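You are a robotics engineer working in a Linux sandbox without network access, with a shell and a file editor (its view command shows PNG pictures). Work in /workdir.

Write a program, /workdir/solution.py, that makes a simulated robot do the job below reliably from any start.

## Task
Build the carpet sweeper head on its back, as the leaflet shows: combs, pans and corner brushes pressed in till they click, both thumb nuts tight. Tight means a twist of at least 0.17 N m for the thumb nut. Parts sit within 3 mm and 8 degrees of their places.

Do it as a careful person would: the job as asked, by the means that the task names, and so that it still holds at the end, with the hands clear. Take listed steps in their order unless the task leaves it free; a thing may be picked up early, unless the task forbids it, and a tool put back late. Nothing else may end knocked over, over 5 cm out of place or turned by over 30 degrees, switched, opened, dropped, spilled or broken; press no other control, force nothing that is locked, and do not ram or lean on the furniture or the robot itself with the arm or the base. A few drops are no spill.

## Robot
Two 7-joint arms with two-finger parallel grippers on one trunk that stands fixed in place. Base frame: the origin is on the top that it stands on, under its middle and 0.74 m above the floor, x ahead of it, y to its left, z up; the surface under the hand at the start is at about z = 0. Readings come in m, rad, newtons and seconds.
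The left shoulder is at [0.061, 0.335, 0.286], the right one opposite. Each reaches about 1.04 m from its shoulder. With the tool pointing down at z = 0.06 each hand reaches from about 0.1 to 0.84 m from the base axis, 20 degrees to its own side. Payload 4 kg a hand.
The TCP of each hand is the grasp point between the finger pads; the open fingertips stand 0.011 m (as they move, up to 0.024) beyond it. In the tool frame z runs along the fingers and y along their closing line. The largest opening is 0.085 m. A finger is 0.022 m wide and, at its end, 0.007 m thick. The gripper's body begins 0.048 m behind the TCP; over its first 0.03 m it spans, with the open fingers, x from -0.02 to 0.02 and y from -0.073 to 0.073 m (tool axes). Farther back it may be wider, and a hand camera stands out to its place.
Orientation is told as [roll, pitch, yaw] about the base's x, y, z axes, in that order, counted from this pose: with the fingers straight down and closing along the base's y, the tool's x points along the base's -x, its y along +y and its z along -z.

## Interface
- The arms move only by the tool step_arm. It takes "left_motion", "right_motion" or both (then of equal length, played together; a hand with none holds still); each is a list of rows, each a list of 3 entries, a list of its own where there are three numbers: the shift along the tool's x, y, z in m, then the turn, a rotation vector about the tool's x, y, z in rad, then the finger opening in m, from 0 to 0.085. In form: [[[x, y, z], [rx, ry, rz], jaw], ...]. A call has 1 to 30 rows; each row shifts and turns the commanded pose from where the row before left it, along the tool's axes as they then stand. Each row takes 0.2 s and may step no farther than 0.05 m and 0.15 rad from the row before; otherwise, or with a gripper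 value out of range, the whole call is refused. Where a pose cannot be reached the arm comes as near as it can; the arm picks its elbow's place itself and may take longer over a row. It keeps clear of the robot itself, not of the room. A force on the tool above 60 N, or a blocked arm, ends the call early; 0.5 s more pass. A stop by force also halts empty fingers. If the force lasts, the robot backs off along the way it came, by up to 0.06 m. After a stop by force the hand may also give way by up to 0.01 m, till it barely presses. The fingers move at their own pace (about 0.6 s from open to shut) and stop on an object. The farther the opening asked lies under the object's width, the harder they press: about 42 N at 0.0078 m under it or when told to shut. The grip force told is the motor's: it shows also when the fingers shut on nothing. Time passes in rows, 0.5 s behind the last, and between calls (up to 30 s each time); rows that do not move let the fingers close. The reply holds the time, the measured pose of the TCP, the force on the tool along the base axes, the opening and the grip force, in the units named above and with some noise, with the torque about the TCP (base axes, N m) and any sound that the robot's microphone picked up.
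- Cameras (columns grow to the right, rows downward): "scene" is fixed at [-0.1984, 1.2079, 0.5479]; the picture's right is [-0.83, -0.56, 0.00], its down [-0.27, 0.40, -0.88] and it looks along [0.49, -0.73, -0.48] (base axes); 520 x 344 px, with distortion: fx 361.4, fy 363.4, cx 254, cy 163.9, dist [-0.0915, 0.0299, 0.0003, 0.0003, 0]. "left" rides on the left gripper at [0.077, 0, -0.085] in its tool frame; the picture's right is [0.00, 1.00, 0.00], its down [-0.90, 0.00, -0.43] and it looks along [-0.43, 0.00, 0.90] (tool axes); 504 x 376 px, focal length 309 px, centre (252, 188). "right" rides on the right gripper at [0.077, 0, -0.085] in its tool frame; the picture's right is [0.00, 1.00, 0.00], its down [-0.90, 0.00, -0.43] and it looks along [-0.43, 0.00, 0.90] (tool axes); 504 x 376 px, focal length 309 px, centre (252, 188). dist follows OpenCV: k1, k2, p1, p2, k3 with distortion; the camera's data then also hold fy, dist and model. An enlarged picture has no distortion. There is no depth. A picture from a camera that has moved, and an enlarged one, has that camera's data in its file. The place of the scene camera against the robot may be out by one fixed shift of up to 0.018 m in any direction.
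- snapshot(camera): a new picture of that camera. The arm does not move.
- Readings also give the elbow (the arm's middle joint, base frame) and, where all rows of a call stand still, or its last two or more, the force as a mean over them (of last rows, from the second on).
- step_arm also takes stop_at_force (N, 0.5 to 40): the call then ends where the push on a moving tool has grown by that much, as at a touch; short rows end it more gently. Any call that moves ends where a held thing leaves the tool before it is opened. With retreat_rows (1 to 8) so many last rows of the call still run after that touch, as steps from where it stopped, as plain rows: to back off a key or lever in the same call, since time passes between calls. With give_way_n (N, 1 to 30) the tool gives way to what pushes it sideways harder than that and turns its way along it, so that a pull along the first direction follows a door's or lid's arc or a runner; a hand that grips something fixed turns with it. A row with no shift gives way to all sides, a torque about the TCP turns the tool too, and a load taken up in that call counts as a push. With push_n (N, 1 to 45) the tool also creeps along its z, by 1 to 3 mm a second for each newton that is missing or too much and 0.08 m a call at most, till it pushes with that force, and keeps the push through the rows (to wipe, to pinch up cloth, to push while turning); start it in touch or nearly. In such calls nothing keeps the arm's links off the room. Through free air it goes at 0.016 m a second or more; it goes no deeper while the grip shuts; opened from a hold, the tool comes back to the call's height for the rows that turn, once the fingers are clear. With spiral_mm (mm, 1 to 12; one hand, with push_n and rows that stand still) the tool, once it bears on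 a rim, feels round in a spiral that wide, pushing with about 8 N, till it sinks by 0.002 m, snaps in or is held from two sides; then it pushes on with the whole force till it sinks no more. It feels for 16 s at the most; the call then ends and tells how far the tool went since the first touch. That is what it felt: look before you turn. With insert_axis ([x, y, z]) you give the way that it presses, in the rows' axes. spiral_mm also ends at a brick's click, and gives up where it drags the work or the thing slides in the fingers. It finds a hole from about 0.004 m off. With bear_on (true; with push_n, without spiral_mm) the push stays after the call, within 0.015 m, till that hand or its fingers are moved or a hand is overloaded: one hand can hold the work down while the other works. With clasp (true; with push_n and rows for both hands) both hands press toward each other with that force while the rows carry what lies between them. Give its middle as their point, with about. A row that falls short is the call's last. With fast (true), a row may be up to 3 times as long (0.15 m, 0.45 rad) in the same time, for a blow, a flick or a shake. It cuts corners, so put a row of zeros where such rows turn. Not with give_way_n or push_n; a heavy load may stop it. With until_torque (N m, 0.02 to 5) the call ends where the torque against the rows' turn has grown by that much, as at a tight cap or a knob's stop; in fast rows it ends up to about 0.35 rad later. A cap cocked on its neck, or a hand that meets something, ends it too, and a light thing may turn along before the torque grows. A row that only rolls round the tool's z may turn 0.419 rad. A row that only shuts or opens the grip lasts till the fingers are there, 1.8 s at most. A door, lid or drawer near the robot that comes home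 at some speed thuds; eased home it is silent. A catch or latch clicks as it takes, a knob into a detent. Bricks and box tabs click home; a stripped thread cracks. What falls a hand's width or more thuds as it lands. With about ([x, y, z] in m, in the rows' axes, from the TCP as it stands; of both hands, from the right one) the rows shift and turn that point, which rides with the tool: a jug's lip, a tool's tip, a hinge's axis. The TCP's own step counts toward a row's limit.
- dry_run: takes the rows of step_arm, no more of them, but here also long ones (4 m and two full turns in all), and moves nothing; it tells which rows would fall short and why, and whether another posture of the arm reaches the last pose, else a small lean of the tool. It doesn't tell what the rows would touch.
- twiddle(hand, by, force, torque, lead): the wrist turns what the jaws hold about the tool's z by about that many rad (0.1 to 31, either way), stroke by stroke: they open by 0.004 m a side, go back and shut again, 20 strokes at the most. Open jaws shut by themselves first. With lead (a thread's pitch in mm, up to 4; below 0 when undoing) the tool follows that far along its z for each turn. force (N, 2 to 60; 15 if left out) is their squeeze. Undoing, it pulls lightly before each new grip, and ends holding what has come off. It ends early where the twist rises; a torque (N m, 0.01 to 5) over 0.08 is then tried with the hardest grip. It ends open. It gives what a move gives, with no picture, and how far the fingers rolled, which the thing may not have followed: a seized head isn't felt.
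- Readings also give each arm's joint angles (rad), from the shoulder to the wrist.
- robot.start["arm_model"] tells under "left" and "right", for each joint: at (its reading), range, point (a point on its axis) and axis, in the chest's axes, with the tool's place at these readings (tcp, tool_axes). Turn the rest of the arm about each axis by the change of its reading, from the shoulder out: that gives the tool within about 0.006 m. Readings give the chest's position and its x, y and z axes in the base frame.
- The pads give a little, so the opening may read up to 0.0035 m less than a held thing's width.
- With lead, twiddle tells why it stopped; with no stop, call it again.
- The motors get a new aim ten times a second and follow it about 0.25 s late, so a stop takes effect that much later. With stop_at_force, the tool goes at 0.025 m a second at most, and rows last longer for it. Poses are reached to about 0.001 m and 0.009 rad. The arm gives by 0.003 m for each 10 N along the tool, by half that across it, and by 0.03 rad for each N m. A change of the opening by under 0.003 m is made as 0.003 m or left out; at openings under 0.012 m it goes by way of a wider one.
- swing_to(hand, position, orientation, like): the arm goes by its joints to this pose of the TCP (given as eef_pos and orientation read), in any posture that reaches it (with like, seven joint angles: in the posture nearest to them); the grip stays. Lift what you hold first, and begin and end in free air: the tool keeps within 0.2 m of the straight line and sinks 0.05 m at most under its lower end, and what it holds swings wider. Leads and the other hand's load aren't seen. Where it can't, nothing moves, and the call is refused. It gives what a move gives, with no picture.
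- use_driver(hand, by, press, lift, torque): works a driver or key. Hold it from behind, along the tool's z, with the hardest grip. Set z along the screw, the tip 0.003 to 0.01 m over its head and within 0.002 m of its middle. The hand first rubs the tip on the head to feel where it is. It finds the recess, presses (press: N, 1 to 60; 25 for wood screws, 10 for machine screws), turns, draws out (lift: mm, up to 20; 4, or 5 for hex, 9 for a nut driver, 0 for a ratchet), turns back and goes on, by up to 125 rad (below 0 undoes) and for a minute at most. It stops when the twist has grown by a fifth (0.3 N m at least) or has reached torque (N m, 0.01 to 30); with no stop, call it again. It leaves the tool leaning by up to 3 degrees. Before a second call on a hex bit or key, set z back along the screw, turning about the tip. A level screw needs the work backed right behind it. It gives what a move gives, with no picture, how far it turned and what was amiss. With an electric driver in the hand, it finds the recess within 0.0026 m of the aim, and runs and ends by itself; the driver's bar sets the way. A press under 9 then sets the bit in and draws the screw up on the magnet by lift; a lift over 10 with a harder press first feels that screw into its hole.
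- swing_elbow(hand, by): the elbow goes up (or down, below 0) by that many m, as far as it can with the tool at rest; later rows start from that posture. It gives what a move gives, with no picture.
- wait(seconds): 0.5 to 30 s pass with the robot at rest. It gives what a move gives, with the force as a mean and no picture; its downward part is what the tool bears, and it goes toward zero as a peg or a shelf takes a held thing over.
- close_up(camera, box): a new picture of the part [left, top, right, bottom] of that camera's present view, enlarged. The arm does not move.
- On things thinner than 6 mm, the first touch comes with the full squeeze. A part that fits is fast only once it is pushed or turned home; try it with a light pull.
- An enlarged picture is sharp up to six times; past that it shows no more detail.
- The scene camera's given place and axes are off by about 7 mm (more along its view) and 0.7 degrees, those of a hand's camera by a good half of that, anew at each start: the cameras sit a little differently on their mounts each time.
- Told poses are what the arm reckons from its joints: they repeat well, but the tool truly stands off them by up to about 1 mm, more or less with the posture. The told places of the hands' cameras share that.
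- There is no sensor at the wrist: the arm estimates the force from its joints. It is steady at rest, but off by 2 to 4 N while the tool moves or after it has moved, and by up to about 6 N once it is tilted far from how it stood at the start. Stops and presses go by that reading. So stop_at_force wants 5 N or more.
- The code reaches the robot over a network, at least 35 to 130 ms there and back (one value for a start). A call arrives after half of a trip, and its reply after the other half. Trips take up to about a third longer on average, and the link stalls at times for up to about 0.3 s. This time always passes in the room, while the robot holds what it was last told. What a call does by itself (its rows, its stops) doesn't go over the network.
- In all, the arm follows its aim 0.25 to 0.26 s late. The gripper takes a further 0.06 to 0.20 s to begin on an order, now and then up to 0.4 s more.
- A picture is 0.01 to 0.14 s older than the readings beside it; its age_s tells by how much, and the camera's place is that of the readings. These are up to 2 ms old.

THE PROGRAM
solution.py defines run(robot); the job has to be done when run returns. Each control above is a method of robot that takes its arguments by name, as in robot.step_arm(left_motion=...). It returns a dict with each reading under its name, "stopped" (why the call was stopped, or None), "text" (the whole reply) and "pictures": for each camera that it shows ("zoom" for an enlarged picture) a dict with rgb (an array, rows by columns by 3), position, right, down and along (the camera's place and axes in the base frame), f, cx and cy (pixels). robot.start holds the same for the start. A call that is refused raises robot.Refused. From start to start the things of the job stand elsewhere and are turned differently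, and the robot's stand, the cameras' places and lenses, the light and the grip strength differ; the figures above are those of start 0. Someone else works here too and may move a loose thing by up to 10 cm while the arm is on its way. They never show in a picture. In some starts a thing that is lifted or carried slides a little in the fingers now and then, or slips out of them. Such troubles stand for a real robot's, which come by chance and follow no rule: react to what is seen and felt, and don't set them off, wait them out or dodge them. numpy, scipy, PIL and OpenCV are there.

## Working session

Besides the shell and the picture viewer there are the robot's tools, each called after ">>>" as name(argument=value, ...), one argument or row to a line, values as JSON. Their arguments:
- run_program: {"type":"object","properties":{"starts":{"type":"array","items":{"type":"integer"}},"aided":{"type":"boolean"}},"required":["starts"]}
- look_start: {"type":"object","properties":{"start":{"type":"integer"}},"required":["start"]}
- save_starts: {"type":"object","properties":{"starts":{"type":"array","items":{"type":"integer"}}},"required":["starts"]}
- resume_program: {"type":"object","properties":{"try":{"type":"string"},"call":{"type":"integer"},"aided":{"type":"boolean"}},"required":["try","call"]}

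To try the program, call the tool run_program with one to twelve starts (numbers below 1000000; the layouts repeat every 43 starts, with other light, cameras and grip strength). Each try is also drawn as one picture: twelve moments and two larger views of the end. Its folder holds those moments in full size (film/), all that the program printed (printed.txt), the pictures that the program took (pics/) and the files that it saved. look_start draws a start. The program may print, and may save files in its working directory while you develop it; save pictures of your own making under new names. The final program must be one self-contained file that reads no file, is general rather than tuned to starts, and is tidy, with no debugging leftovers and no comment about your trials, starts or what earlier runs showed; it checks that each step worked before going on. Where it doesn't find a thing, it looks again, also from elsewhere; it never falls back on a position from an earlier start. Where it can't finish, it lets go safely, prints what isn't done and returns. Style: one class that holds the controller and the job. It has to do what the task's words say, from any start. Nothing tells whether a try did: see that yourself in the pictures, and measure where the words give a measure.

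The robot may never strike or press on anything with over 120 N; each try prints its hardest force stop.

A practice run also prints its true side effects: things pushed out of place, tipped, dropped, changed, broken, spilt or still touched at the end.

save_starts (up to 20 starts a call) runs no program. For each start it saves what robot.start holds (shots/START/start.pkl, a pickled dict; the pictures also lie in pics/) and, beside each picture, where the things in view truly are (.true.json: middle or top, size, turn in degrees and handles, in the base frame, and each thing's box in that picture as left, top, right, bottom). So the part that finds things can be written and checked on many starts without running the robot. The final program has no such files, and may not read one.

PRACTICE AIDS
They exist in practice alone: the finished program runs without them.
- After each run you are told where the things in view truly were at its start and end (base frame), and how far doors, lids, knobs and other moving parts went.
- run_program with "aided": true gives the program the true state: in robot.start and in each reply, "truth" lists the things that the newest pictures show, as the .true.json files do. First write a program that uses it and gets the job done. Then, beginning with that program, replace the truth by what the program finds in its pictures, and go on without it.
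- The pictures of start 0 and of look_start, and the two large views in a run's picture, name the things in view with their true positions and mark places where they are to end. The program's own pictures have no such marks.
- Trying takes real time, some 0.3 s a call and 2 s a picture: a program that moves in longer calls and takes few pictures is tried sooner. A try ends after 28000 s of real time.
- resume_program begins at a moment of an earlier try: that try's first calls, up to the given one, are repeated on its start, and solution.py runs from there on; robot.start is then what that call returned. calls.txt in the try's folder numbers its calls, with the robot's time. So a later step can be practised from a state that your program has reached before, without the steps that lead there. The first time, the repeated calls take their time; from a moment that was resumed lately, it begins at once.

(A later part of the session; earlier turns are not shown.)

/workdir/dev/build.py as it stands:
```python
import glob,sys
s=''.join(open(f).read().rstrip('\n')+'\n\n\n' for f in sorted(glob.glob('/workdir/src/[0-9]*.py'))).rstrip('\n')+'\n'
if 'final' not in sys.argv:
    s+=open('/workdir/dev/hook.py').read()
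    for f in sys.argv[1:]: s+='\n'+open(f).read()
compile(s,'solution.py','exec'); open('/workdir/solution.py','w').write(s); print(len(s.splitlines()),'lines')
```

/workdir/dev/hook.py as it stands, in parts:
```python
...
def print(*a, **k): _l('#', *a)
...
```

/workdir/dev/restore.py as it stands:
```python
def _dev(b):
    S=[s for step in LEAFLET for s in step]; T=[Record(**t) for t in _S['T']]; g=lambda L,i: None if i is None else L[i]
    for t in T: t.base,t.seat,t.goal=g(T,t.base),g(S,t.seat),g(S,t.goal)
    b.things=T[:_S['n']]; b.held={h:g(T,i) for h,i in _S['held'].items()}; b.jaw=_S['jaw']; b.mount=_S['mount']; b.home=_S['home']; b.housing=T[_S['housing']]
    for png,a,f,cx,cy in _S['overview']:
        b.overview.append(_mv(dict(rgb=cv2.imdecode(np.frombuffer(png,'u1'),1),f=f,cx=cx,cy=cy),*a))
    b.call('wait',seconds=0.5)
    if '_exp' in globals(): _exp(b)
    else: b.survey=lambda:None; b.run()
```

```bash
cd /workdir; cat src/5_planning.py
```

```text
# ---------------------------------------------------------------- reach

SHOULDER = {hand: np.array([0.06, 0.33 * SIDE[hand], 0.286]) for hand in HANDS}
UPPER_ARM, FOREARM, WRIST = 0.4208, 0.3143, 0.3095
NEAREST, FARTHEST = 0.249, 0.727
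CARRY_HEIGHT = 0.082
BEARINGS = (1.25, 0.42, -0.42, -1.25)
DETOURS = sorted(product((0, 0.04, 0.1, 0.2, 0.3), (0, 0.05, 0.1, 0.17, 0.25, -0.06),
                         (0, 0.07, -0.07), (0, 0.07, -0.07)),
                 key=lambda detour: np.abs(detour) @ (2, 1, 1, 1))


def excess(value, easy, limit):
    """A cost that is 0 up to the easy value, climbs steeply near the limit and is infinite beyond it."""
    share = np.maximum((value - easy) / (limit - easy), 0)
    return np.where(share > 1, np.inf, share ** 2 + 2 * share ** 16)


def strain(hand, tools):
    """How awkward each of these tool poses is for the arm with its elbow up; infinite out of reach."""
    x, y, z, position = np.moveaxis(tools[..., :3, :], -1, 0)
    wrist = position - WRIST * z - SHOULDER[hand]
    span, out = norm(wrist, axis=-1), norm(wrist[..., :2], axis=-1)
    pitch = np.arctan2(out, wrist[..., 2]) + np.arccos(
        np.clip((span ** 2 + FOREARM ** 2 - UPPER_ARM ** 2) / (2 * span * FOREARM), -1, 1))
    forearm = np.concatenate([wrist[..., :2] * (np.sin(pitch) / out)[..., None], np.cos(pitch)[..., None]], -1)
    bend = np.arccos(np.clip((forearm * z).sum(-1), -1, 1))
    twist = np.arctan2((forearm * y).sum(-1), (forearm * x).sum(-1))
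    neighbour = norm((wrist + SHOULDER[hand] - SHOULDER[OTHER[hand]])[..., :2], axis=-1)
    return (excess(span, 0.68, FARTHEST) + excess(span, 0.29, NEAREST) + excess(neighbour, 0.24, 0.175)
            + excess(bend, 1.7, 1.98) + excess(bend, 0.5, 0.25)
            + 2 * excess(np.abs(twist), 1.4, 2.85) + excess(np.abs(np.arctan2(wrist[..., 1], wrist[..., 0])), 1.9, 2.5)
            + 2 * excess(np.arccos(np.clip(-z[..., 2], -1, 1)), 0, 1.3))


def to_polar(hand, tool):
    """The wrist's radius, bearing and height about the shoulder, and the tool's lean and twist against that bearing."""
    wrist = apply(tool, (0, 0, -WRIST)) - SHOULDER[hand]
    bearing = np.arctan2(wrist[1], wrist[0])
    turned = spin(z=-bearing) @ tool @ DOWN
    quaternion = Rotation.from_matrix(turned[:3, :3]).as_quat()
    twist = wrap(2 * np.arctan2(quaternion[2], quaternion[3]))
    return np.array([norm(wrist[:2]), bearing, wrist[2], *turn_of(turned @ spin(z=-twist))[:2], twist])


def from_polar(hand, polar):
    radius, bearing, height, lean_x, lean_y, twist = polar
    return (pose(SHOULDER[hand], (0, 0, bearing)) @ pose((radius, 0, height), (lean_x, lean_y, 0)) @ spin(z=twist)
            @ DOWN @ shift(z=WRIST))


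def in_span(polar, margin):
    """The polar pose with its radius brought within the arm's span."""
    least, most = (np.sqrt(max(span ** 2 - polar[2] ** 2, 0.04)) for span in (NEAREST + margin, FARTHEST - margin))
    return np.r_[np.clip(polar[0], least, most), polar[1:]]


def reachable(hand, tool, margin=0.004):
    return from_polar(hand, in_span(to_polar(hand, tool), margin))


def route(hand, start, goal, rise, inward, *asides):
    """Tool poses from start to goal: up, inwards and more upright, round the shoulder, then out and down again."""
    a, b = to_polar(hand, start), to_polar(hand, goal)
    top = max(a[2], b[2]) + rise
    corners = [in_span(np.r_[end[0] - inward, end[1] + aside / end[0], top,
                             end[3:5] * max(0, 1 - (top - end[2]) / 0.25), end[5]],
                       0.012) for end, aside in zip((a, b), asides)]
    for here, there in zip([a] + corners, corners + [b]):
        change = there - here
        count = max(norm(change[:3] * (1, max(here[0], there[0]), 1)) / 0.042, norm(change[3:]) / 0.12)
        for t in np.linspace(0, 1, int(count + 0.9) + 1)[1:]:
            yield from_polar(hand, here + t * change)


def in_sight(tool, points):
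    """The share of the points that lie in the hand camera's field of view."""
    local = apply(inv(tool @ NOMINAL_MOUNT), points)
    return np.mean((np.abs(local[:, :2]) < local[:, 2:] * (0.78, 0.58)).all(1))


def lookout(hand, bearing, radius=0.43):
    """A high tool pose from which the camera looks straight down on the table, at that bearing counted outwards."""
    camera = pose((*SHOULDER[hand][:2], 0.53), (0, 0, SIDE[hand] * bearing)) @ shift(x=radius) @ DOWN @ spin(z=PI / 2)
    return reachable(hand, camera @ inv(NOMINAL_MOUNT), 0.02)


def vantages(hand, point, distance, things, earlier):
    """Tool poses in reach, each with its cost, from which the camera has a steep and free view of a point."""
    random, count = np.random.default_rng(len(earlier)), 1500
    cameras = np.tile(np.eye(4), (count, 1, 1))
    cameras[:, :3, :3] = (Rotation.from_rotvec(random.normal(size=(count, 3)) * (0.3, 0.3, 0))
                          * Rotation.from_rotvec(np.outer(random.uniform(-PI, PI, count), (0, 0, 1)))).as_matrix()
    ways, stretch = cameras[:, :3, 2].copy(), random.uniform(1, 1.4, count)
    cameras[:, :3, 3] = point + distance * stretch[:, None] * ways
    tools = cameras @ DOWN @ inv(NOMINAL_MOUNT)
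    costs = 0.5 * strain(hand, tools) + excess(np.arccos(ways[:, 2]), 0.1, 0.75) + stretch
    for view in earlier:
        before = view.camera[:3, 3] - point
        costs += 6 * np.maximum(0.65 - norm(ways - before / norm(before), axis=1), 0)
    for thing in things:
        eyes, spot = (apply(inv(thing.frame), at) for at in (cameras[:, :3, 3], point))
        if thing.kind not in SHAPES:
            costs += 5 * crosses(BULKS[thing.kind], eyes, spot, 0.015)
        elif thing.kind in BASES:
            costs += 2 * crosses(BULKS[thing.kind], eyes, np.r_[spot[:2], 0.008])
    return [(costs[k], tools[k]) for k in np.argsort(costs)[:60] if costs[k] < np.inf]


# ---------------------------------------------------------------- clearance

LEEWAY = 0.001
MARGINS = {"leaflet": 0.004, "wall": 0.004, "fence": 0.004, "robot": 0.006, "housing": 0.0, "rack": 0.0, "cradle": 0.0}


def clearance(points, things, table=True):
    """The distance from each point to the nearest thing, less that thing's margin, up to 0.05 m."""
    nearest = np.full(len(points), 0.05)
    for thing in things:
        shape, local = BULKS[thing.kind], apply(inv(thing.frame), points)
        close = ((local > shape.low - 0.05) & (local < shape.high + 0.05)).all(1)
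        if close.any():
            away = distance(shape, local[close]) - MARGINS.get(thing.kind, 0.0005)
            nearest[close] = np.minimum(nearest[close], away)
    return np.minimum(nearest, points[:, 2]) if table else nearest


def crowding(tool, width, slack, things, leeway=0.0):
    """How cramped the hand is as it comes in along its fingers and grips; infinite where it would touch."""
    cost = 0.0
    for opening, back in ((width, 0), (width + 2 * slack, 0), (width + 2 * slack, 0.03)):
        hand, at = gripper(round(opening / MM)), tool @ shift(z=-back)
        for points, easy, limit in ((hand.fingers, 0.002, 0.0005), (hand.links, 0.02, 0.003),
                                    (hand.body, 0.045, 0.002)):
            cost += excess(clearance(apply(at, points), things).min() + leeway, easy, limit) / 3
            if cost == np.inf:
                return cost
    return cost


# ---------------------------------------------------------------- grasps

ACROSS, LENGTHWISE = np.eye(4), spin(z=PI / 2)


def grips(kind, points, turns, width, depths, leans, slack, cost=0.0):
    """Ways to hold a part: at a point, leaning about the closing line, the fingertips' low corner a depth below it.

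    From a cost of 2 on, a grip can't seat its part; from 4 on, it can't stand it upright on the table either.
    """
    found, hand = [], gripper(round(width) + 3)
    leans = dict.fromkeys(s * lean for lean in leans for s in BOTH)
    for point, turn, depth, lean in product(points, turns, depths, leans):
        corner = -np.sign(lean) * 0.011
        tool = (pose(np.multiply(point, MM)) @ turn @ DOWN @ shift(corner * max(0, 1 - abs(lean) / 0.8), 0, depth * MM)
                @ spin(y=lean) @ shift(-corner, 0, -fingertip(width * MM)))
        if distance(BULKS[kind], apply(tool, np.r_[hand.fingers, hand.links])).min() > 0.0005:
            found.append(Record(tool=tool, width=width * MM, slack=slack * MM,
                                cost=cost + 0.01 * norm(point[:2]) + 0.5 * (1 - depth / depths[0]) + 5 * (lean < -0.7)))
    return found


def tipped(*angles):
    return [spin(y=s * angle) for angle in angles for s in BOTH]


SIDEWAYS = [spin(x=s * PI / 2) @ spin(z=turn) for s in BOTH for turn in (0, PI)]
LEANS = (0, 0.15, 0.3, 0.45, 0.6, 0.8)
GRIPS = {
    "comb": grips("comb", [(x, 0, 28) for x in (0, -25, 25)], [ACROSS], 3, [14], LEANS, 4)
    + grips("comb", [(x, 0, 2) for x in (83.5, 81)], SIDEWAYS, 4, [4.5, 3], LEANS, 4)
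    + grips("comb", [(x, 0, 19) for x in (-55, 55)], SIDEWAYS, 37.5, [3, 0.5], LEANS[::2], 4, cost=2)
    + grips("comb", [(x, 0, 2) for x in (-55, 55)], [spin(x=PI)], 13.9, [4], LEANS[::2], 4, cost=2),
    "pan": grips("pan", [(0, 0, 30)], [LENGTHWISE], 6, [12, 5], LEANS, 4)
    + grips("pan", [(0, 0, 20)], [ACROSS], 37, [8], LEANS, 4, cost=0.5)
    + grips("pan", [(x, 0, 16.2) for x in (-60, 60)], SIDEWAYS, 32.4, [4], LEANS[::2], 4, cost=2)
    + grips("pan", [(x, 0, 8) for x in (-60, 60)], [spin(x=PI)], 33, [6], LEANS[::2], 4, cost=2),
    "wheel": grips("wheel", [(0, 0, 16)], [LENGTHWISE], 12.5, [8, 4.5, 2], [0], 3)
    + grips("wheel", [(0, 0, 0)], tipped(0.6, 0.85), 46.4, [2], [0], 4, cost=3)
    + grips("wheel", [(0, 0, 0)], tipped(1.2, PI / 2), 46.4, [4, 1], [0], 4, cost=5),
    "roller": grips("roller", [(0, 0, 0)], [ACROSS], 17.2, [4], LEANS, 2)
    + grips("roller", [(s * 40, 0, 0) for s in BOTH], [ACROSS], 41, [6], LEANS, 3, cost=1),
    "guard": grips("guard", [(0, y, 4) for y in (0, -48, 48)], [LENGTHWISE], 29, [2.6], LEANS, 3)
    + grips("guard", [(0, y, 4) for y in (0, -65, 65)], [LENGTHWISE], 29, [0.5], LEANS[::2], 4, cost=2)
    + grips("guard", [(0, y, 4) for y in (-55, 55)], [turn @ LENGTHWISE for turn in tipped(PI / 2)],
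            7.6, [2], LEANS[::2], 4, cost=2),
    "nut": grips("nut", [(0, 0, 5.5)], [ACROSS], 24, [3.1], LEANS + (1.05,), 4)
    + grips("nut", [(0, 0, 5)], [spin(x=PI)], 24, [3.1], (0.8, 1.05), 4, cost=5)
    + grips("nut", [(0, 0, 5)], [spin(x=PI)], 24, [3.1], LEANS[:5], 3, cost=16)
    + grips("nut", [(0, 0, 5.25)], tipped(1.3, PI / 2, 1.85), 24, [3], [0], 3, cost=16)
    + grips("nut", [(s * 7.5, 0, 5.25) for s in BOTH], [ACROSS, spin(x=PI)], 24, [3], [0], 3, cost=17)
    + grips("nut", [(0, 0, 5.25)], SIDEWAYS[:2], 10.5, [2, -5], [0], 3, cost=17),
    "housing": grips("housing", [(x, s * 96.4, 42) for x in (0, -50, 50) for s in BOTH],
                     [ACROSS], 3.2, [4], LEANS, 4)
    + grips("housing", [(135, s * 80, 38) for s in BOTH], [ACROSS, spin(z=PI)], 29.7, [8], LEANS, 3, cost=2),
    "brush": grips("brush", [(0, 0, 6)], [ACROSS], 27.8, [3.5], LEANS + (1.05,), 3)
    + grips("brush", [(0, 0, 5)], tipped(2.1, 2.36), 27.8, [4], [0], 3, cost=5)
    + grips("brush", [(0, 0, 5)], tipped(1.3, PI / 2, 1.85, 2.6, 2.85, PI), 27.8, [5], [0], 3, cost=16)
    + grips("brush", [(s * 7.5, 0, 6) for s in BOTH], [ACROSS, spin(x=PI)], 27.8, [3], [0], 3, cost=17)
    + grips("brush", [(0, 0, 9.5)], SIDEWAYS[:2], 19, [2, -5], [0], 3, cost=17),
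}
HALF_TURNS = np.array([np.eye(4), spin(z=PI)])
ROLLS = np.array([turn @ spin(x=roll) for turn in HALF_TURNS for roll in PI / 18 * np.arange(36)])
TURNS = np.array([spin(z=turn) for turn in PI / 12 * np.arange(24)])
SYMMETRIES = {"comb": HALF_TURNS, "pan": HALF_TURNS, "guard": HALF_TURNS, "wheel": ROLLS, "roller": ROLLS,
              "nut": TURNS, "brush": TURNS, "housing": HALF_TURNS}
FLIPS = {kind: np.array([np.eye(4)] + [shift(z=shape.high[2] + shape.low[2]) @ spin(x=PI)] * (kind in ("guard", "nut")))
         for kind, shape in SHAPES.items()}
ABOUT_X = [spin(x=turn) for turn in PI / 2 * np.arange(4)]
VARIANTS = {"comb": ABOUT_X, "pan": ABOUT_X, "guard": [np.eye(4)], "roller": [np.eye(4)],
            "nut": ABOUT_X[:2] + tipped(PI / 2), "brush": ABOUT_X + tipped(PI / 2),
            "wheel": [np.eye(4)] + [turn @ spin(y=0.3) for turn in ABOUT_X]}
SEATING = dict({kind: [grip for grip in ways if grip.cost < 2] for kind, ways in GRIPS.items()}, nut=GRIPS["nut"][:1])


def holds(hand, kind, frame, grip):
    """The equivalent poses of a part at that place, with the strain of holding it so there and above it."""
    frames = frame @ SYMMETRIES[kind]
    tools = frames @ grip.tool
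    return frames, strain(hand, tools) + strain(hand, shift(z=0.05) @ tools)


def repeats(hand, tools, shunned):
    """A cost for each tool pose near one at which something went wrong for that hand, and more if it is alike."""
    alike = [np.abs(tools - tool)[:, :3] < (0.2, 0.2, 0.2, 0.02) for failed, tool in shunned if failed == hand]
    return sum(2 * same[..., 3].all(1) + 1.5 * same.all((1, 2)) for same in alike)


def best_hold(hand, kind, frame, grip, things, shunned=(), leeway=0.0):
    """The cheapest clear way to hold a part at that place: its cost and the part's equivalent pose."""
    frames, costs = holds(hand, kind, frame, grip)
    costs += repeats(hand, frames @ grip.tool, shunned)
    best = np.inf, None
    for k in np.argsort(costs):
        if costs[k] >= best[0]:
            break
        cost = costs[k] + crowding(frames[k] @ grip.tool, grip.width, grip.slack, things, leeway)
        best = (cost, frames[k]) if cost < best[0] else best
    return best


def best_grip(kind, places, things, shunned=(), hands=HANDS, ways=None):
    """The cheapest hand and grip that suit a part at all of these places; without any, the cost is infinite."""
    options = [(grip.cost + sum(holds(hand, kind, place, grip)[1].min() for place in places), hand, grip)
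               for hand in hands for grip in ways or GRIPS[kind]]
    best = Record(cost=np.inf)
    for least, hand, grip in sorted(options, key=lambda option: option[0]):
        if least >= best.cost:
            break
        found = [best_hold(hand, kind, place, grip, things, shunned) for place in places]
        cost = grip.cost + sum(cost for cost, _ in found)
        if cost < best.cost:
            best = Record(cost=cost, hand=hand, grip=grip, frames=[frame for _, frame in found])
    return best


def screwing_arc(hand, place, grip, things):
    """The pose in which to set a nut on its stud, and how far the hand can turn it from there."""
    frames, costs = holds(hand, "nut", place, grip)
    costs += [crowding(frame @ grip.tool, grip.width, grip.slack, things, LEEWAY) for frame in frames]
    cost, first, steps = min((costs[first - np.arange(steps + 2)].max() - 0.3 * steps, first, steps)
                             for first in range(len(frames)) for steps in range(4, 10))
    return (frames[first], steps * PI / 12) if cost < np.inf and abs(grip.tool[2, 2]) > 0.995 else (None, 0)


def seating_cost(seats, housing, things):
    """How awkward the worst of these seats is to fill, with the housing at that pose."""
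    return max(best_grip(seat.kind, [housing @ seat.place], things, ways=SEATING[seat.kind]).cost for seat in seats)


def taking_cost(part, housing, things):
    """How awkward a part is to take, wherever the housing is among these things."""
    return best_grip(part.kind, [part.frame], [thing for thing in things if thing is not part]).cost


def find_room(housing, home, cost_of, things, shunned):
    """If a piece of work is awkward, a grip on the housing and the pose near home that mends it best; else None."""
    def cost_at(frame):
        move = frame @ inv(housing.frame)
        return cost_of(frame, [Record(kind=thing.kind, frame=move @ thing.frame)
                               if thing is housing or thing.base is housing else thing for thing in things + [housing]])

    present = cost_at(housing.frame)
    if present < 6:
        return None
    outline, others = SKINS["housing"][::20], [thing for thing in things if thing.base is not housing]
    room = min(0.004, clearance(apply(housing.frame, outline), others, table=False).min() - 0.001)
    options = []
    for way, angle, turn in product((0.013, 0.026, 0.04, 0.06, 0.08), PI / 6 * np.arange(12), (0, -0.3, 0.3)):
        frame, toll = shift(way * np.cos(angle), way * np.sin(angle)) @ home @ spin(z=turn), 60 * way + 6 * abs(turn)
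        if clearance(apply(frame, outline), others, table=False).min() > room:
            options.append((toll + cost_at(frame), toll, frame))
    for cost, toll, frame in sorted(options, key=lambda option: option[0]):
        if cost - toll < present - 3:
            plan = drag_plan(housing, frame, things, shunned)
            if plan:
                return plan
    return None


def drag_plan(housing, frame, things, shunned):
    """A grip by which the housing can be dragged to that pose, or None."""
    move = frame @ inv(housing.frame)
    riders = [Record(kind=thing.kind, frame=move @ thing.frame) for thing in things if thing.base is housing]
    around = riders + [thing for thing in things if thing.base is not housing]
    ways = [(hand, grip, turn) for hand in HANDS for grip in GRIPS["housing"] for turn in HALF_TURNS]
    best = None
    for hand, grip, turn in ways:
        here, there = (place @ turn @ grip.tool for place in (housing.frame, frame))
        cost = grip.cost + repeats(hand, here[None], shunned) + sum(strain(hand, tool)
                                                                    for tool in (here, there, shift(z=0.05) @ here))
        if cost < (best.cost if best else np.inf):
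            cost += crowding(here, grip.width, grip.slack, things) + crowding(there, grip.width, grip.slack, around)
            if cost < (best.cost if best else np.inf):
                best = Record(cost=cost, hand=hand, grip=grip, frames=[housing.frame @ turn], goal=frame)
    return best


def find_meeting(giver, given, kind, grip, things, shunned):
    """Tool poses in the air at which both hands hold a part, the giver by its present grip; or None."""
    taker, best = OTHER[giver], None
    frames = np.tile(np.eye(4), (12000, 1, 1))
    frames[:, :3, :3] = Rotation.random(len(frames), 0).as_matrix()
    frames[:, :3, 3] = np.random.default_rng(0).uniform((0.24, -0.08, 0.17), (0.42, 0.08, 0.24), (len(frames), 3))
    giving = frames @ given.tool
    mine, theirs = (np.vstack([hand.fingers, hand.links, hand.body])
                    for hand in (gripper(round(way.width / MM) + 10) for way in (given, grip)))
    mine = cKDTree(apply(given.tool, mine))
    for symmetry in SYMMETRIES[kind]:
        if mine.query(apply(symmetry @ grip.tool, theirs))[0].min() < (0.012 if kind == "wheel" else 0.02):
            continue
        taking = frames @ symmetry @ grip.tool
        apart = SIDE[giver] * ((giving - taking) @ (0, 0, -WRIST, 1))[:, 1]
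        costs = (strain(giver, giving) + strain(taker, taking) + excess(apart, 0.42, 0.25)
                 + repeats(taker, taking, shunned)
                 + strain(giver, giving @ shift(z=-0.1)) + strain(taker, taking @ shift(z=-0.11)))
        for k in np.argsort(costs)[:5]:
            cost = (costs[k] + crowding(giving[k], given.width, 0.04, things)
                    + crowding(taking[k], grip.width, 0.04, things))
            if cost < (best.cost if best else np.inf):
                best = Record(cost=cost, grip=grip, giver=giving[k], taker=taking[k])
    return best


def find_relay(hand, kind, grip, rest, seat, things, views):
    """A bare spot amid the kit where the hand can put its part down in that resting pose, to be taken anew; or None.

    An upright part must be able to go from there straight to its seat.
    """
    random = np.random.default_rng(len(things))
    tips = apply(rest @ grip.tool, gripper(round(grip.width / MM)).fingers)[:, 2].min()
    drop = shift(z=np.clip(0.001 - tips, 0, 0.006))
    kit = np.array([thing.frame[:2, 3] for thing in things if thing.kind in SHAPES])
    trials = np.c_[random.choice(kit, 2500) + random.uniform(-0.2, 0.2, (2500, 2)), random.uniform(-PI, PI, 2500)]
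    trials = trials[(trials[:, 0] > 0.08) & (trials[:, 0] < 0.62) & (np.abs(trials[:, 1] - seat[1, 3]) < 0.5)]
    body = apply(rest, SKINS[kind][::1 + len(SKINS[kind]) // 30])
    room = clearance(placed(trials, body).reshape(-1, 3), things, table=False).reshape(len(trials), -1).min(1)
    trials, room = trials[room > 0.012], room[room > 0.012]
    if not len(trials):
        return None
    ground = placed(trials, np.r_[body * (1, 1, 0), probes(kind, 0)[1]])
    bare = np.max([coverage([view], "bare", ground) for view in views], axis=0)
    frames = np.array([pose((x, y, 0), (0, 0, yaw)) @ rest for x, y, yaw in trials])[:, None]
    if rest[2, 2] > 0.9:
        takers = [taker for taker in HANDS if best_grip(kind, [seat], things, (), [taker], SEATING[kind]).cost < np.inf]
        ways, onward = SEATING[kind], [seat]
    else:
        takers, ways, onward = HANDS, [way for way in GRIPS[kind] if way.cost < (4 if rest[2, 2] > -0.9 else 16)], []
    handiest = min(ways, key=lambda way: 0.1 * way.cost + (rest @ SYMMETRIES[kind] @ way.tool)[:, 2, 2].min())
    tolls = excess(room, 0.06, 0.012) + excess(bare, 1, 0.9) + norm(trials[:, :2] - seat[:2, 3], axis=1)
    costs = (tolls + holds(hand, kind, frames, grip)[1].min(1)
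             + np.min([holds(taker, kind, frames, handiest)[1].min(1) for taker in takers] + [room + np.inf], 0))
    spots = []
    for k in np.argsort(costs)[:min(120, np.isfinite(costs).sum())]:
        cost, frame = best_hold(hand, kind, drop @ frames[k, 0], grip, things)
        if cost < np.inf:
            cost += tolls[k] + best_grip(kind, [frames[k, 0], *onward], things, (), takers, ways).cost
        if cost < np.inf:
            spots.append((cost, frame))
        if len(spots) == 8:
            break
    return min(spots, key=lambda spot: spot[0], default=(np.inf, None))[1]


# ---------------------------------------------------------------- the job

def seats(kind, xs, ys, z):
    return [Record(kind=kind, place=shift(x * MM, y * MM, z * MM)) for x in xs for y in ys]


LEAFLET = (seats("comb", [0], [-47, 47], 4), seats("pan", [0], [-75.7, 75.7], 4),
           seats("wheel", [-100.2, 100.2], [-52, 52], 40), seats("roller", [0], [-22.5, 22.5], 40),
           seats("guard", [-100.2, 100.2], [0], 44), seats("nut", [-100.2, 100.2], [0], 52),
           seats("brush", [-135, 135], [-80, 80], 44))
STOCK = {"cradle": 1, "pan": 2, "comb": 2, "rack": 1, "guard": 2, "nut": 2, "brush": 4}
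BASES = ("housing", "rack", "cradle")
LAID_IN = ("wheel", "roller", "guard")
ENTRIES = {"comb": (0.044, 0.009), "pan": (0.044, 0.009), "wheel": (0.030, 0.010), "roller": (0.026, 0.010),
           "guard": (0.022,), "nut": (0.013,), "brush": (0.014,)}
TIPPED_RESTS = {"brush": [resting("brush", PI / 2), resting("brush", PI)],
                "nut": [resting("nut", PI / 2), resting("nut", PI)],
                "wheel": [shift(z=0.0132) @ spin(y=PI / 2)]}
PROBES = np.array([(0, 0), (0, 0), (1.5, 0), (-1.5, 0), (0, 1.4), (0, -1.4)]) * MM
PUSHES = (10, 16, 22, 28, 34, 40, 44, 47)
TIGHT, WHOLE_THREAD, WRIST_STOP = 0.33, 50, 2.75
OPEN, NARROWEST = 0.085, 0.013
GIVE = np.array([0.00015, 0.00015, 0.0004])
ON_BASE = (0.0015, 0.001, 0.001, 0.002, 0.01, 0.01)
LEANING = (0.002, 0.002, 0.0003, 0.03, 0.03, 0.03)
STAYED = (0.0007, 0.0007, 0.0003, 0.002, 0.002, 0.005)
GRIPPED = (0.0008, 0.0003, 0.0002, 0.003, 0.004, 0.004)
SLID = (0.0002, 0.0002, 0.003, 0.002, 0.02, 0.002)
ASKEW = (0.004, 0.0003, 0.005, 0.004, 0.15, 0.004)
TUMBLED = (0.002, 0.001, 0.002, 0.03, 0.06, 0.03)
PASSED = (0.003, 0.002, 0.003, 0.01, 0.04, 0.01)
```

```bash
cd /workdir; cat dev/brief.py; python3 dev/brief.py 038_start79 745 830 | cut -c1-260
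```

```text
import sys,re,glob
d=sorted(glob.glob(f'/workdir/runs/*_start{sys.argv[1]}'))[-1] if '_' not in sys.argv[1] else '/workdir/runs/'+sys.argv[1]
a=int(sys.argv[2]) if len(sys.argv)>2 else 0; b=int(sys.argv[3]) if len(sys.argv)>3 else 10**6; c=0
for l in open(d+'/log.txt'):
    m=re.match(r'c(\d+)',l); c=int(m[1]) if m else c
    if not a<=c<=b: continue
    l=l.rstrip().replace("the force on the tool changed by as much as was asked; the commanded pose now lies on the row's line, as far along as the tool got","TOUCH").replace('stopped in row','row').replace(' (left hand)','').replace(' (right hand)','').replace('; the commanded pose is now the measured one','')
    l=re.sub(r' +',' ',l)
    if len(sys.argv)>4 and not re.search(sys.argv[4],l): continue
    print(l[:400] if m or l[:1]=='#' else f'  {l[:200]}')
c745 t1372 r insert/tighten/set_jaw n2 [243.4 336. 77.2] F [-2.06, 1.35, 0.21] o32.4 g0
c746 t1376 r insert/tighten n18 [244.3 328.6 75.3] F [-0.1, 0.0, 3.8] o32.4 g1
c747 t1377 r insert/tighten/settle n2 [242.7 329.7 76.1] F [0.6, 0.9, -2.1] o32.4 g0
c748 t1378 r insert/tighten/settle n2 [243.5 332.4 81.1] F [-2.4, 0.6, -1.1] o32.4 g0
c749 t1379 r tighten/shut/set_jaw n2 [243.9 332.8 81.4] F [-2.13, 1.68, -1.08] o23.9 g44
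c750 t1381 r tighten/stroke/bear n4 [243.9 332.7 81.4] F [-1.81, -0.76, 6.92] o23.9 g44
c751 t1387 r insert/tighten/stroke n27 [241.8 338. 80. ] F [-3.9, 4.8, 14.1] o23.2 g44
c752 t1388 r tighten/stroke/bear n4 [241.8 337.1 80.1] F [-3.29, 5.01, 6.67] o23.2 g44
c753 t1390 r insert/tighten/set_jaw n2 [241.7 337.1 80. ] F [-2.71, 0.8, -0.27] o32.0 g0
c754 t1394 r insert/tighten n18 [246. 328. 75.4] F [-0.6, 1.1, 2.8] o32.4 g1
c755 t1395 r insert/tighten/settle n2 [242.1 331.3 79.3] F [0.0, 1.5, -1.8] o32.4 g0
c756 t1396 r insert/tighten/settle n2 [243.7 331.6 81.3] F [-1.7, 0.9, -0.7] o32.4 g0
c757 t1397 r tighten/shut/set_jaw n2 [243.9 331.7 81.6] F [-1.58, 0.98, 0.44] o23.2 g43
c758 t1398 r tighten/stroke/bear n4 [243.9 331.7 81.6] F [-2.7, -3.31, 9.03] o23.2 g44
c759 t1409 r insert/tighten/stroke n27 [239.7 339.2 80.5] F [-5.0, 4.3, 13.9] o23.2 g44
c760 t1410 r tighten/stroke/bear n4 [241.6 337. 80.4] F [-3.73, 4.41, 8.76] o23.2 g44
c761 t1412 r insert/tighten/set_jaw n2 [241.6 337. 80.3] F [-2.36, 1.56, -0.1] o32.0 g0
c762 t1416 r insert/tighten n18 [245.7 328.6 74.9] F [-1.7, -0.4, 5.7] o32.4 g0
c763 t1417 r insert/tighten/settle n2 [242. 330.5 77.3] F [0.3, 0.6, -0.7] o32.4 g0
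c764 t1418 r insert/tighten/settle n2 [244.1 330.9 79.8] F [-1.4, 1.4, -0.7] o32.4 g0
c765 t1419 r insert/tighten/settle n2 [243.7 331.8 80.6] F [-1.0, 1.5, -1.8] o32.4 g0
c766 t1421 r tighten/shut/set_jaw n2 [244. 332.1 80.9] F [-1.12, 1.57, -1.4] o23.6 g43
c767 t1422 r tighten/stroke/bear n4 [244. 332.1 80.9] F [-2.08, -2.65, 6.91] o23.6 g44
c768 t1430 r insert/tighten/stroke n27 [243.3 339.3 79.8] F [-2.8, 7.2, 15.8] o23.6 g44
c769 t1432 r tighten/stroke/bear n4 [243.4 337.3 79.9] F [-1.17, 5.05, 8.02] o23.6 g44
c770 t1434 r insert/tighten/set_jaw n2 [243.4 337.3 79.8] F [-1.16, 0.93, -0.75] o32.0 g0
c771 t1438 r insert/tighten n17 [244.9 328.4 75.3] F [-1.0, 0.8, 4.2] o32.0 g0
c772 t1439 r insert/tighten/settle n2 [242.8 330.9 77.7] F [0.8, -0.1, -1.1] o32.4 g0
c773 t1440 r insert/tighten/settle n2 [243.4 331.2 80.2] F [-1.5, 0.6, -1.0] o32.0 g0
c774 t1441 r tighten/shut/set_jaw n2 [243.6 331.2 80.1] F [-1.14, -0.03, -0.82] o0.0 g34
# Trouble: the fingers did not shut on the nut.
c775 t1442 r withdraw/set_jaw n2 [243.1 331.3 80.3] F [-0.73, 0.59, -0.84] o12.8 g0
c776 t1445 r withdraw n4 [243.5 331.2 126.1] F [-1.0, 0.6, -1.5] o12.8 g0
c778 t1449 r sweep/look_at/travel n13 [197.7 283.8 378.2] F [-1.9, 0.3, -0.4] o85.1 g0
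c779 view 99 sweep/look_at/_lk
c781 t1453 r examine/look_at/travel n10 [244. 344. 169.3] F [-1.5, 1.1, -1.2] o85.1 g0
c782 view 100 examine/look_at/_lk
c784 t1457 r examine/look_at/travel n16 [283. 313. 158.3] F [-1.5, 1.7, 0.6] o85.1 g0
c785 view 101 examine/look_at/_lk
c787 t1465 r look_at/park/travel n30 [ 468. -537.7 403.2] F [-0.5, 1.1, -1.7] o85.1 g0
c788 t1468 r look_at/park/travel n12 [ 188.4 -706.8 418.6] F [-2.2, -0.5, -0.7] o85.1 g0
c790 t1473 l examine/look_at/travel n20 [297. 419.6 182.1] F [-0.6, -0.8, -2.1] o84.8 g0
c791 view 102 examine/look_at/_lk
   fit housing mask q0.22 [-5.1 1.5 0. ] [0.3 0. 2.6]
   fit housing q0.39 [ 0. -0.8 -0. ] [-0. 0. 0.4]
# EXAM nut views 100 [239. 357. 25.] -> [231. 351. 59.] q0.87
# FOUND nut v99-102 prop zrow [0.09 0.03 1. ] ([-1.0, -1.0, -0.0], 0.059, 0)
c793 t1482 l take/travel n17 [266.4 359.6 192.1] F [-1.0, 0.8, -0.9] o84.8 g0
c794 view 103 take/_lk
   fit nut q0.96 [0.8 1.3 0. ] [ 3.9 1.4 -0.1]
c796 t1484 l take/stand_off n5 [247.7 351. 120.3] F [-1.14, -1.22, -1.0] o32.0 g0
c797 view 104 take/_lk
   fit nut q0.91 [-0.6 0.1 0.2] [ 1.8 0.3 -0. ]
c798 t1485 l take/grip/settle n2 [247.4 349.6 120.2] F [-0.3, 0.3, -1.7] o32.0 g0
c799 t1487 l take/grip/feel n9 [235.1 351.6 82.9] F [-0.6, -0.9, -1.3] o32.0 g0
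c800 t1488 l grip/shut/set_jaw n2 [235.1 351.5 83. ] F [-0.63, -0.6, -1.41] o24.8 g44
c801 view 105 take/grip/_lk
   fit nut q0.92 [-0.1 -0. -0.5] [-0.2 0.3 0. ]
c802 t1490 l n4 [235.4 351.4 113.5] F [-0.9, -1.7, -8.0] o24.8 g44
c804 t1494 l set_down/travel n9 [355.1 282.2 111.7] F [-0.7, -1.7, -1.7] o0.0 g36 row 6: the held thing left the tool
# Trouble: the nut slipped out of the left hand.
c805 t1495 l withdraw/set_jaw n2 [354.7 282.4 111.7] F [-1.27, -1.4, -2.59] o12.8 g0
c806 t1498 l withdraw n4 [365.1 274.3 154.9] F [-0.4, -0.3, -3.0] o12.8 g0
c808 t1504 l sweep/look_at/travel n21 [377.7 259.3 404. ] F [-0.6, -0.2, -2.9] o85.1 g0
c809 view 106 sweep/look_at/_lk
c811 t1511 l examine/look_at/travel n26 [314.5 328.6 173. ] F [-1.2, 0.7, -2.8] o85.1 g0
c812 view 107 examine/look_at/_lk
c814 t1517 l examine/look_at/travel n26 [296.4 380.4 195.8] F [-0.4, -0.9, -1.7] o85.1 g0
c815 view 108 examine/look_at/_lk
c817 t1524 l examine/look_at/travel n30 [296.3 316.4 197.4] F [-0.7, -0.5, -1.3] o85.1 g0
c818 t1531 l examine/look_at/travel n30 [283.8 251.5 206.4] F [-2.1, 0.3, -2.7] o85.1 g0
c819 t1534 l examine/look_at/travel n15 [273.7 259.9 159.6] F [-1.2, -2.3, -2.3] o85.1 g0
c820 view 109 examine/look_at/_lk
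   fit housing mask q0.05 [-3.8 0.7 0. ] [-0. -0. 0.1]
   fit housing q0.20 [-0.8 0.6 -0. ] [ 0. 0. -0.1]
# EXAM nut views 107 [303. 321. 25.] -> [311. 315. 60.] q0.86
# FOUND nut v106-109 prop zrow [-0. 0.02 1. ] ([-1.0, -1.0, 1.0], 0.059, 0)
c822 t1546 l take/park/travel n30 [400.5 413.8 398.5] F [-0.9, -1.7, -2.0] o85.1 g0
c823 t1552 l take/park/travel n23 [181.7 706.1 421.2] F [-1.4, -0.3, -2.9] o85.1 g0
c825 t1559 r take/travel n30 [452. 58.9 390.3] F [-2.1, 0.4, -0.5] o85.1 g0
c826 t1562 r take/travel n13 [307.5 306.1 196.6] F [-0.8, 0.7, -1.0] o85.1 g0
c827 view 110 take/_lk
   fit nut q0.98 [-0.5 1.1 -0.1] [-0.7 -0.3 0. ]
c829 t1564 r take/stand_off n5 [310.7 318. 120.7] F [-1.21, 0.37, -0.7] o32.0 g0
c830 view 111 take/_lk
   fit nut q0.99 [ 0.4 -0.5 0. ] [ 1.4 -0.2 0. ]
```

```bash
cd /workdir; cat dev/hook.py; cat dev/resume.py; ls runs/038_start79 | grep -v '^v' ; grep -n "" runs/038_start79/calls.txt | sed -n 748,756p | cut -c1-300
```

```text
# ================= dev hook
import sys as _sys, pickle as _pk, time as _tm, traceback as _tb, io as _io
_log = open('log.txt', 'w'); _out = _sys.stdout; _print = print; _N = [0, 0]; _B = [None]
np.set_printoptions(precision=2, suppress=True, linewidth=220)
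def _l(*a): _print(*a, file=_log, flush=True)
def print(*a, **k): _l('#', *a)
def _who():
    f = _sys._getframe(2); n = []
    while f and f.f_code.co_name not in ('run', '_run'): n.append(f.f_code.co_name); f = f.f_back
    return '/'.join([x for x in n[::-1] if x not in ('call', 'move', 'go', 'ask', 'persist', 'fill_a_seat', 'fetch', 'deliver', 'look', 'look_from', 'fit_edges', 'measure', '<genexpr>')][-3:])
class _Robot:
    def __init__(s, r): s._r = r; s.start = r.start; s.Refused = r.Refused
    def __getattr__(s, name):
        def f(**k):
            t0 = _tm.time(); r = getattr(s._r, name)(**k); _N[0] += 1
            if 'time' in r and 'left_eef_pos' in r:
                h = k.get('hand') or ('left' if 'left_motion' in k else 'right')
                extra = [x for x in r['text'].split('\n') if not x.startswith(('left', 'right', 'chest', 'time', 'truth')) and x]
                known = ('eef_pos', 'orientation', 'ft_force', 'mean force', 'torque', 'opening', 'grip_force', 'joint angles', 'elbow', "z of")
                extra += [x for x in r['text'].split('\n') if x.startswith(('left', 'right')) and not x.split(':')[0].endswith(known)]
                _l(f"c{_N[0]} t{r['time']:.0f} {h[0]} {_who()} n{len(k.get(h + '_motion', []))}", np.round(np.array(r[h + '_eef_pos']) * 1e3, 1), 'F', r.get(h + '_mean force', r[h + '_ft_force']),
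                   f"o{r[h + '_opening'] * 1e3:.1f} g{r[h + '_grip_force']:.0f}", ' | '.join(extra)[:330])
            elif name == 'dry_run' and 'fall short' in r['text']: _l(f'c{_N[0]} dry', _who(), r['text'][:260])
            s.truth = r.get('truth')
            return r
        return f
def _state(b):
    S = [s for step in LEAFLET for s in step]; T = b.things + [x for x in b.held.values() if x]; ix = lambda L, x: None if x is None else [i for i, y in enumerate(L) if y is x][0]
    if b.housing is None or not any(t is b.housing for t in T): return None
    return dict(T=[dict(vars(t), base=ix(T, t.base), seat=ix(S, t.seat), goal=ix(S, getattr(t, 'goal', None))) for t in T], n=len(b.things), held={h: ix(T, x) for h, x in b.held.items()},
                jaw=dict(b.jaw), mount=dict(b.mount), home=b.home, housing=ix(T, b.housing))
_lower = SweeperBuilder.lower
def _lw(b, hand, seated):
    r = _lower(b, hand, seated); print('   lower', b.held[hand].kind, r, np.round((b.tool(hand) - seated)[:3, 3] * 1e3, 1)); return r
SweeperBuilder.lower = _lw
_mv = make_view
def make_view(picture, *a):
    v = _mv(picture, *a); v.rgb = picture['rgb']; _N[1] += 1; v.id = _N[1]; v.fits = []; b = _B[0]; _flush()
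    v.meta = dict(who=_who(), call=_N[0], args=a, f=picture['f'], cx=picture['cx'], cy=picture['cy'], truth=getattr(b.robot, 'truth', None),
                  things=[(t.kind, t.frame.copy()) for t in b.things], held={h: x and dict(kind=x.kind, tool_part=x.tool_part, width=x.width) for h, x in b.held.items()},
                  state=_state(b))
    _B[1:] = [v]; _l(f'c{_N[0]} view {v.id}', v.meta['who']); return v
def _flush():
    for v in _B[1:]:
        cv2.imwrite(f'v{v.id:03}.png', v.rgb[:, :, ::-1]); _pk.dump((v.meta, v.fits), open(f'v{v.id:03}.pkl', 'wb'))
_al = align
def align(shape, frame, views, spread, about=None, blockers=(), mask=None):
    f, q = _al(shape, frame, views, spread, about, blockers, mask); w = _who(); view = views[0]
    if not any(x in w for x in ('fit_blob', 'sightings', 'refined', 'strays')):
        kind = ([k for k, s in SHAPES.items() if s is shape] + ['?'])[0]; A = pose(frame[:3, 3]) if about is None else about; d = inv(A) @ f @ inv(frame) @ A
        _l(f"   fit {kind}{'' if mask is None or kind == 'brush' else ' mask'} q{q:.2f}", np.round(d[:3, 3] * 1e3, 1), np.round(np.degrees(turn_of(d)), 1))
        if (mask is None or kind == 'brush') and kind != '?': view.fits.append((kind, f, q, edge_model(shape, f, view, f, [view.hand, *blockers], False)[0].astype(np.float32)))
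    return f, q
def run(robot):
    b = _B[0] = SweeperBuilder(_Robot(robot)); t0 = _tm.time()
    try:
        if '_dev' in globals(): _dev(b)
        else: b.run()
    except Exception: _l(_tb.format_exc()); _print(_tb.format_exc()[-400:])
    _flush(); _l('END', round(_tm.time() - t0), 'cpu', round(_tm.process_time()))
    _print(''.join([x for x in open('log.txt') if x.startswith('#') and not x.startswith('#   ')][-6:])[-420:], 'real', round(_tm.time() - t0))
"""resume.py RUN VIEW [script.py] : build solution.py that restores the builder's state of that view and runs _exp(b) (or goes on with the job)."""
import sys,pickle,base64,subprocess,glob,cv2
sys.path.insert(0,'/workdir/dev'); from lib import rundir
d=rundir(sys.argv[1]); i=int(sys.argv[2]); L=lambda k:pickle.load(open(f'{d}/v{k:03}.pkl','rb'))[0]
m=L(i); st=m['state']; st['overview']=[]
for k in range(1,9):
    o=L(k); st['overview'].append((cv2.imencode('.jpg',cv2.imread(f'{d}/v{k:03}.png')[:,:,::-1],[1,90])[1].tobytes(),(o['args'][0],st['mount']['left' if k<5 else 'right'],o['args'][2]),o['f'],o['cx'],o['cy']))
open('/tmp/_res.py','w').write(f"import base64\n_S=_pk.loads(base64.b64decode({base64.b64encode(pickle.dumps(st))!r}))\n"+open('/workdir/dev/restore.py').read()+(open(sys.argv[3]).read() if len(sys.argv)>3 else ''))
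subprocess.run(['python3','/workdir/dev/build.py','/tmp/_res.py']); print('try',d,'call',m['call'])
calls.txt
film
film.png
log.txt
printed.txt
solution.py
748:748 1377.9 s step_arm
749:749 1379.1 s step_arm
750:750 1380.6 s step_arm
751:751 1386.6 s step_arm
752:752 1388.0 s step_arm
753:753 1389.6 s step_arm
754:754 1393.8 s step_arm
755:755 1394.8 s step_arm
756:756 1395.8 s step_arm
```

```bash
cd /workdir; cat > dev/strokes.py <<'E'
import re,glob,sys,numpy as np
for d in sorted(glob.glob('/workdir/runs/*_start*')):
    if len(sys.argv)>1 and not any(d.split('/')[-1].startswith(a) for a in sys.argv[1:]): continue
    try: L=open(d+'/log.txt').read().split('\n')
    except: continue
    prev=None; groups=[]; 
    for l in L:
        m=re.match(r'c(\d+)\s+t\s*(\d+)\s+([lr])\s+(\S*)\s+n\d+\s+\[([^\]]*)\]',l)
        if not m: continue
        p=np.array(m[5].split(),float); name=m[4]
        if name.endswith('tighten/stroke') :
            if not groups or int(m[1])-groups[-1]['c']>14: groups.append(dict(h=m[3],p=p,d=[],r=[],c0=int(m[1])))
            groups[-1]['d'].append(p-prev); groups[-1]['c']=int(m[1]); groups[-1]['start']=prev
        if name.endswith('/tighten') and groups: groups[-1]['r'].append(p-groups[-1]['start'])
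        prev=p
    for g in groups:
        D=np.array(g['d']); R=np.array(g['r']) if g['r'] else np.zeros((1,3))
        print(d.split('/')[-1],g['h'],g['c0'],g['p'][:2].round(),len(D),'drift',np.median(D,0).round(1),'max',np.linalg.norm(D[:,:2],axis=1).max().round(1),'return',np.median(R,0).round(1),R[:,2].min().round(1))
E
python3 dev/strokes.py
```

```text
034_start31 l 519 [ 313. -273.] 22 drift [ 1.7 -0.3 -0.9] max 5.9 return [-1.5  1.  -4.8] -8.2
034_start31 l 719 [320. -76.] 22 drift [-0.7 -0.8 -0.8] max 2.9 return [ 0.1  0.4 -0.2] -4.7
034_start32 l 509 [268. 659.] 22 drift [-0.1  0.1 -0.8] max 3.3 return [-0.1  0.  -0.2] -3.1
034_start32 l 674 [268. 460.] 21 drift [ 0.2 -0.1 -0.5] max 1.5 return [ 0.  -0.1  0.4] -1.7
034_start36 l 526 [240. 133.] 19 drift [-0.4 -0.2 -0.6] max 2.9 return [0.  0.  0.2] -1.2
034_start36 r 670 [238. 332.] 26 drift [ 0.5  1.2 -0.6] max 4.2 return [-0.4 -2.  -5.5] -8.5
034_start37 r 518 [266. 200.] 19 drift [ 0.8  0.1 -1.2] max 2.2 return [-0.8 -0.8 -2.5] -5.6
034_start37 l 780 [258.  -4.] 23 drift [ 0.5 -0.9 -2.1] max 2.4 return [-0.2  0.2  0.1] -1.1
034_start56 l 464 [280. 672.] 21 drift [-0.1 -0.1 -0.7] max 1.7 return [ 0.   0.  -0.2] -4.1
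034_start56 l 620 [255. 474.] 20 drift [ 0.2 -0.1 -0.5] max 2.6 return [0.  0.1 0. ] -3.0
034_start81 l 563 [320. 644.] 20 drift [ 0.3 -0.1 -1. ] max 4.3 return [-0.4  0.1 -0.4] -2.3
034_start81 l 748 [136. 558.] 21 drift [-0.1 -0.1 -1.1] max 1.9 return [ 0.  -0.1  0.1] -2.3
038_start45 r 595 [285. 137.] 19 drift [-0.5  0.3 -1. ] max 2.1 return [ 0.2 -0.3 -1.2] -6.1
038_start45 r 796 [272. 322.] 9 drift [-2.8  3.3 -1. ] max 7.5 return [ 1.5 -3.9 -6.3] -7.3
038_start48 r 492 [282. 285.] 26 drift [-0.2  0.5 -0.6] max 3.1 return [ 0.2 -1.5 -4.5] -9.2
038_start48 l 700 [274.  92.] 20 drift [ 0.  -0.1 -0.5] max 1.2 return [ 0.2 -0.1 -0.1] -4.3
038_start50 l 495 [302. 372.] 19 drift [ 0.1  0.  -0.8] max 3.1 return [ 0.2 -0.4  0.4] -1.1
038_start50 r 671 [287. 169.] 20 drift [-0.2  0.1 -0.9] max 2.1 return [ 0.  -0.5 -2.1] -5.8
038_start52 l 497 [322. 336.] 18 drift [-0.1  0.2 -0.6] max 2.1 return [-0.1  0.   0.1] -3.8
038_start52 r 667 [314. 133.] 19 drift [-0.5  0.4 -0.5] max 2.7 return [ 0.1 -1.  -0.8] -5.7
038_start53 r 430 [289.  65.] 20 drift [-0.1  0.1 -0.8] max 1.6 return [ 0.  -0.2 -0.4] -3.8
038_start53 r 610 [273. 261.] 19 drift [-0.7  1.4 -1. ] max 5.5 return [ 0.5 -1.7 -4.2] -8.1
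038_start54 l 493 [278.  45.] 20 drift [ 0.1 -0.4 -1.2] max 4.1 return [ 0.  -0.2  0. ] -3.4
038_start54 r 649 [256. 241.] 18 drift [ 0.2  0.4 -1. ] max 2.1 return [-0.4 -1.2 -3.2] -7.2
038_start59 r 492 [275. 238.] 19 drift [ 0.2  0.4 -0.8] max 2.4 return [-0.6 -0.8 -3.1] -7.9
038_start59 l 656 [310.  40.] 18 drift [ 0.  -0.3 -0.5] max 2.7 return [ 0.1 -0.1 -0.3] -4.5
038_start63 l 465 [308.  23.] 24 drift [ 0.  -0.1 -0.5] max 2.3 return [-0.1  0.1  0.1] -4.3
038_start63 r 668 [304. 220.] 20 drift [-0.4  0.5 -0.8] max 1.5 return [-0.3 -0.6 -3.6] -8.7
038_start64 r 567 [264. 165.] 19 drift [-0.3  0.3 -1. ] max 2.5 return [ 0.4 -1.1 -2.2] -6.4
038_start64 l 733 [290. 362.] 21 drift [-0.4  0.1 -0.5] max 3.6 return [-0.1  0.1  0.1] -2.3
038_start74 l 556 [338. -74.] 18 drift [-0.6 -0.6 -0.5] max 1.7 return [ 0.2  0.3 -1.1] -6.7
038_start74 l 727 [ 320. -274.] 9 drift [ 3.   0.  -0.7] max 6.4 return [-2.9  1.1 -4.8] -5.4
038_start74 l 855 [ 342. -272.] 10 drift [ 1.7 -0.1 -0.5] max 5.1 return [-2.9  0.7 -4.8] -5.6
038_start79 r 524 [241. 131.] 20 drift [ 0.2  0.1 -0.8] max 1.8 return [ 0.1 -0.3 -0.8] -5.9
038_start79 r 689 [244. 332.] 11 drift [-2.1  3.8 -1.1] max 8.6 return [ 1.7 -3.2 -5.8] -8.5
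038_start80 r 471 [270. 199.] 20 drift [ 0.1  0.2 -0.8] max 1.7 return [-0.8 -0.5 -2.1] -4.5
038_start80 l 663 [262.  -0.] 21 drift [-0.1 -0.1 -0.4] max 2.9 return [0.  0.2 0. ] -3.9
```

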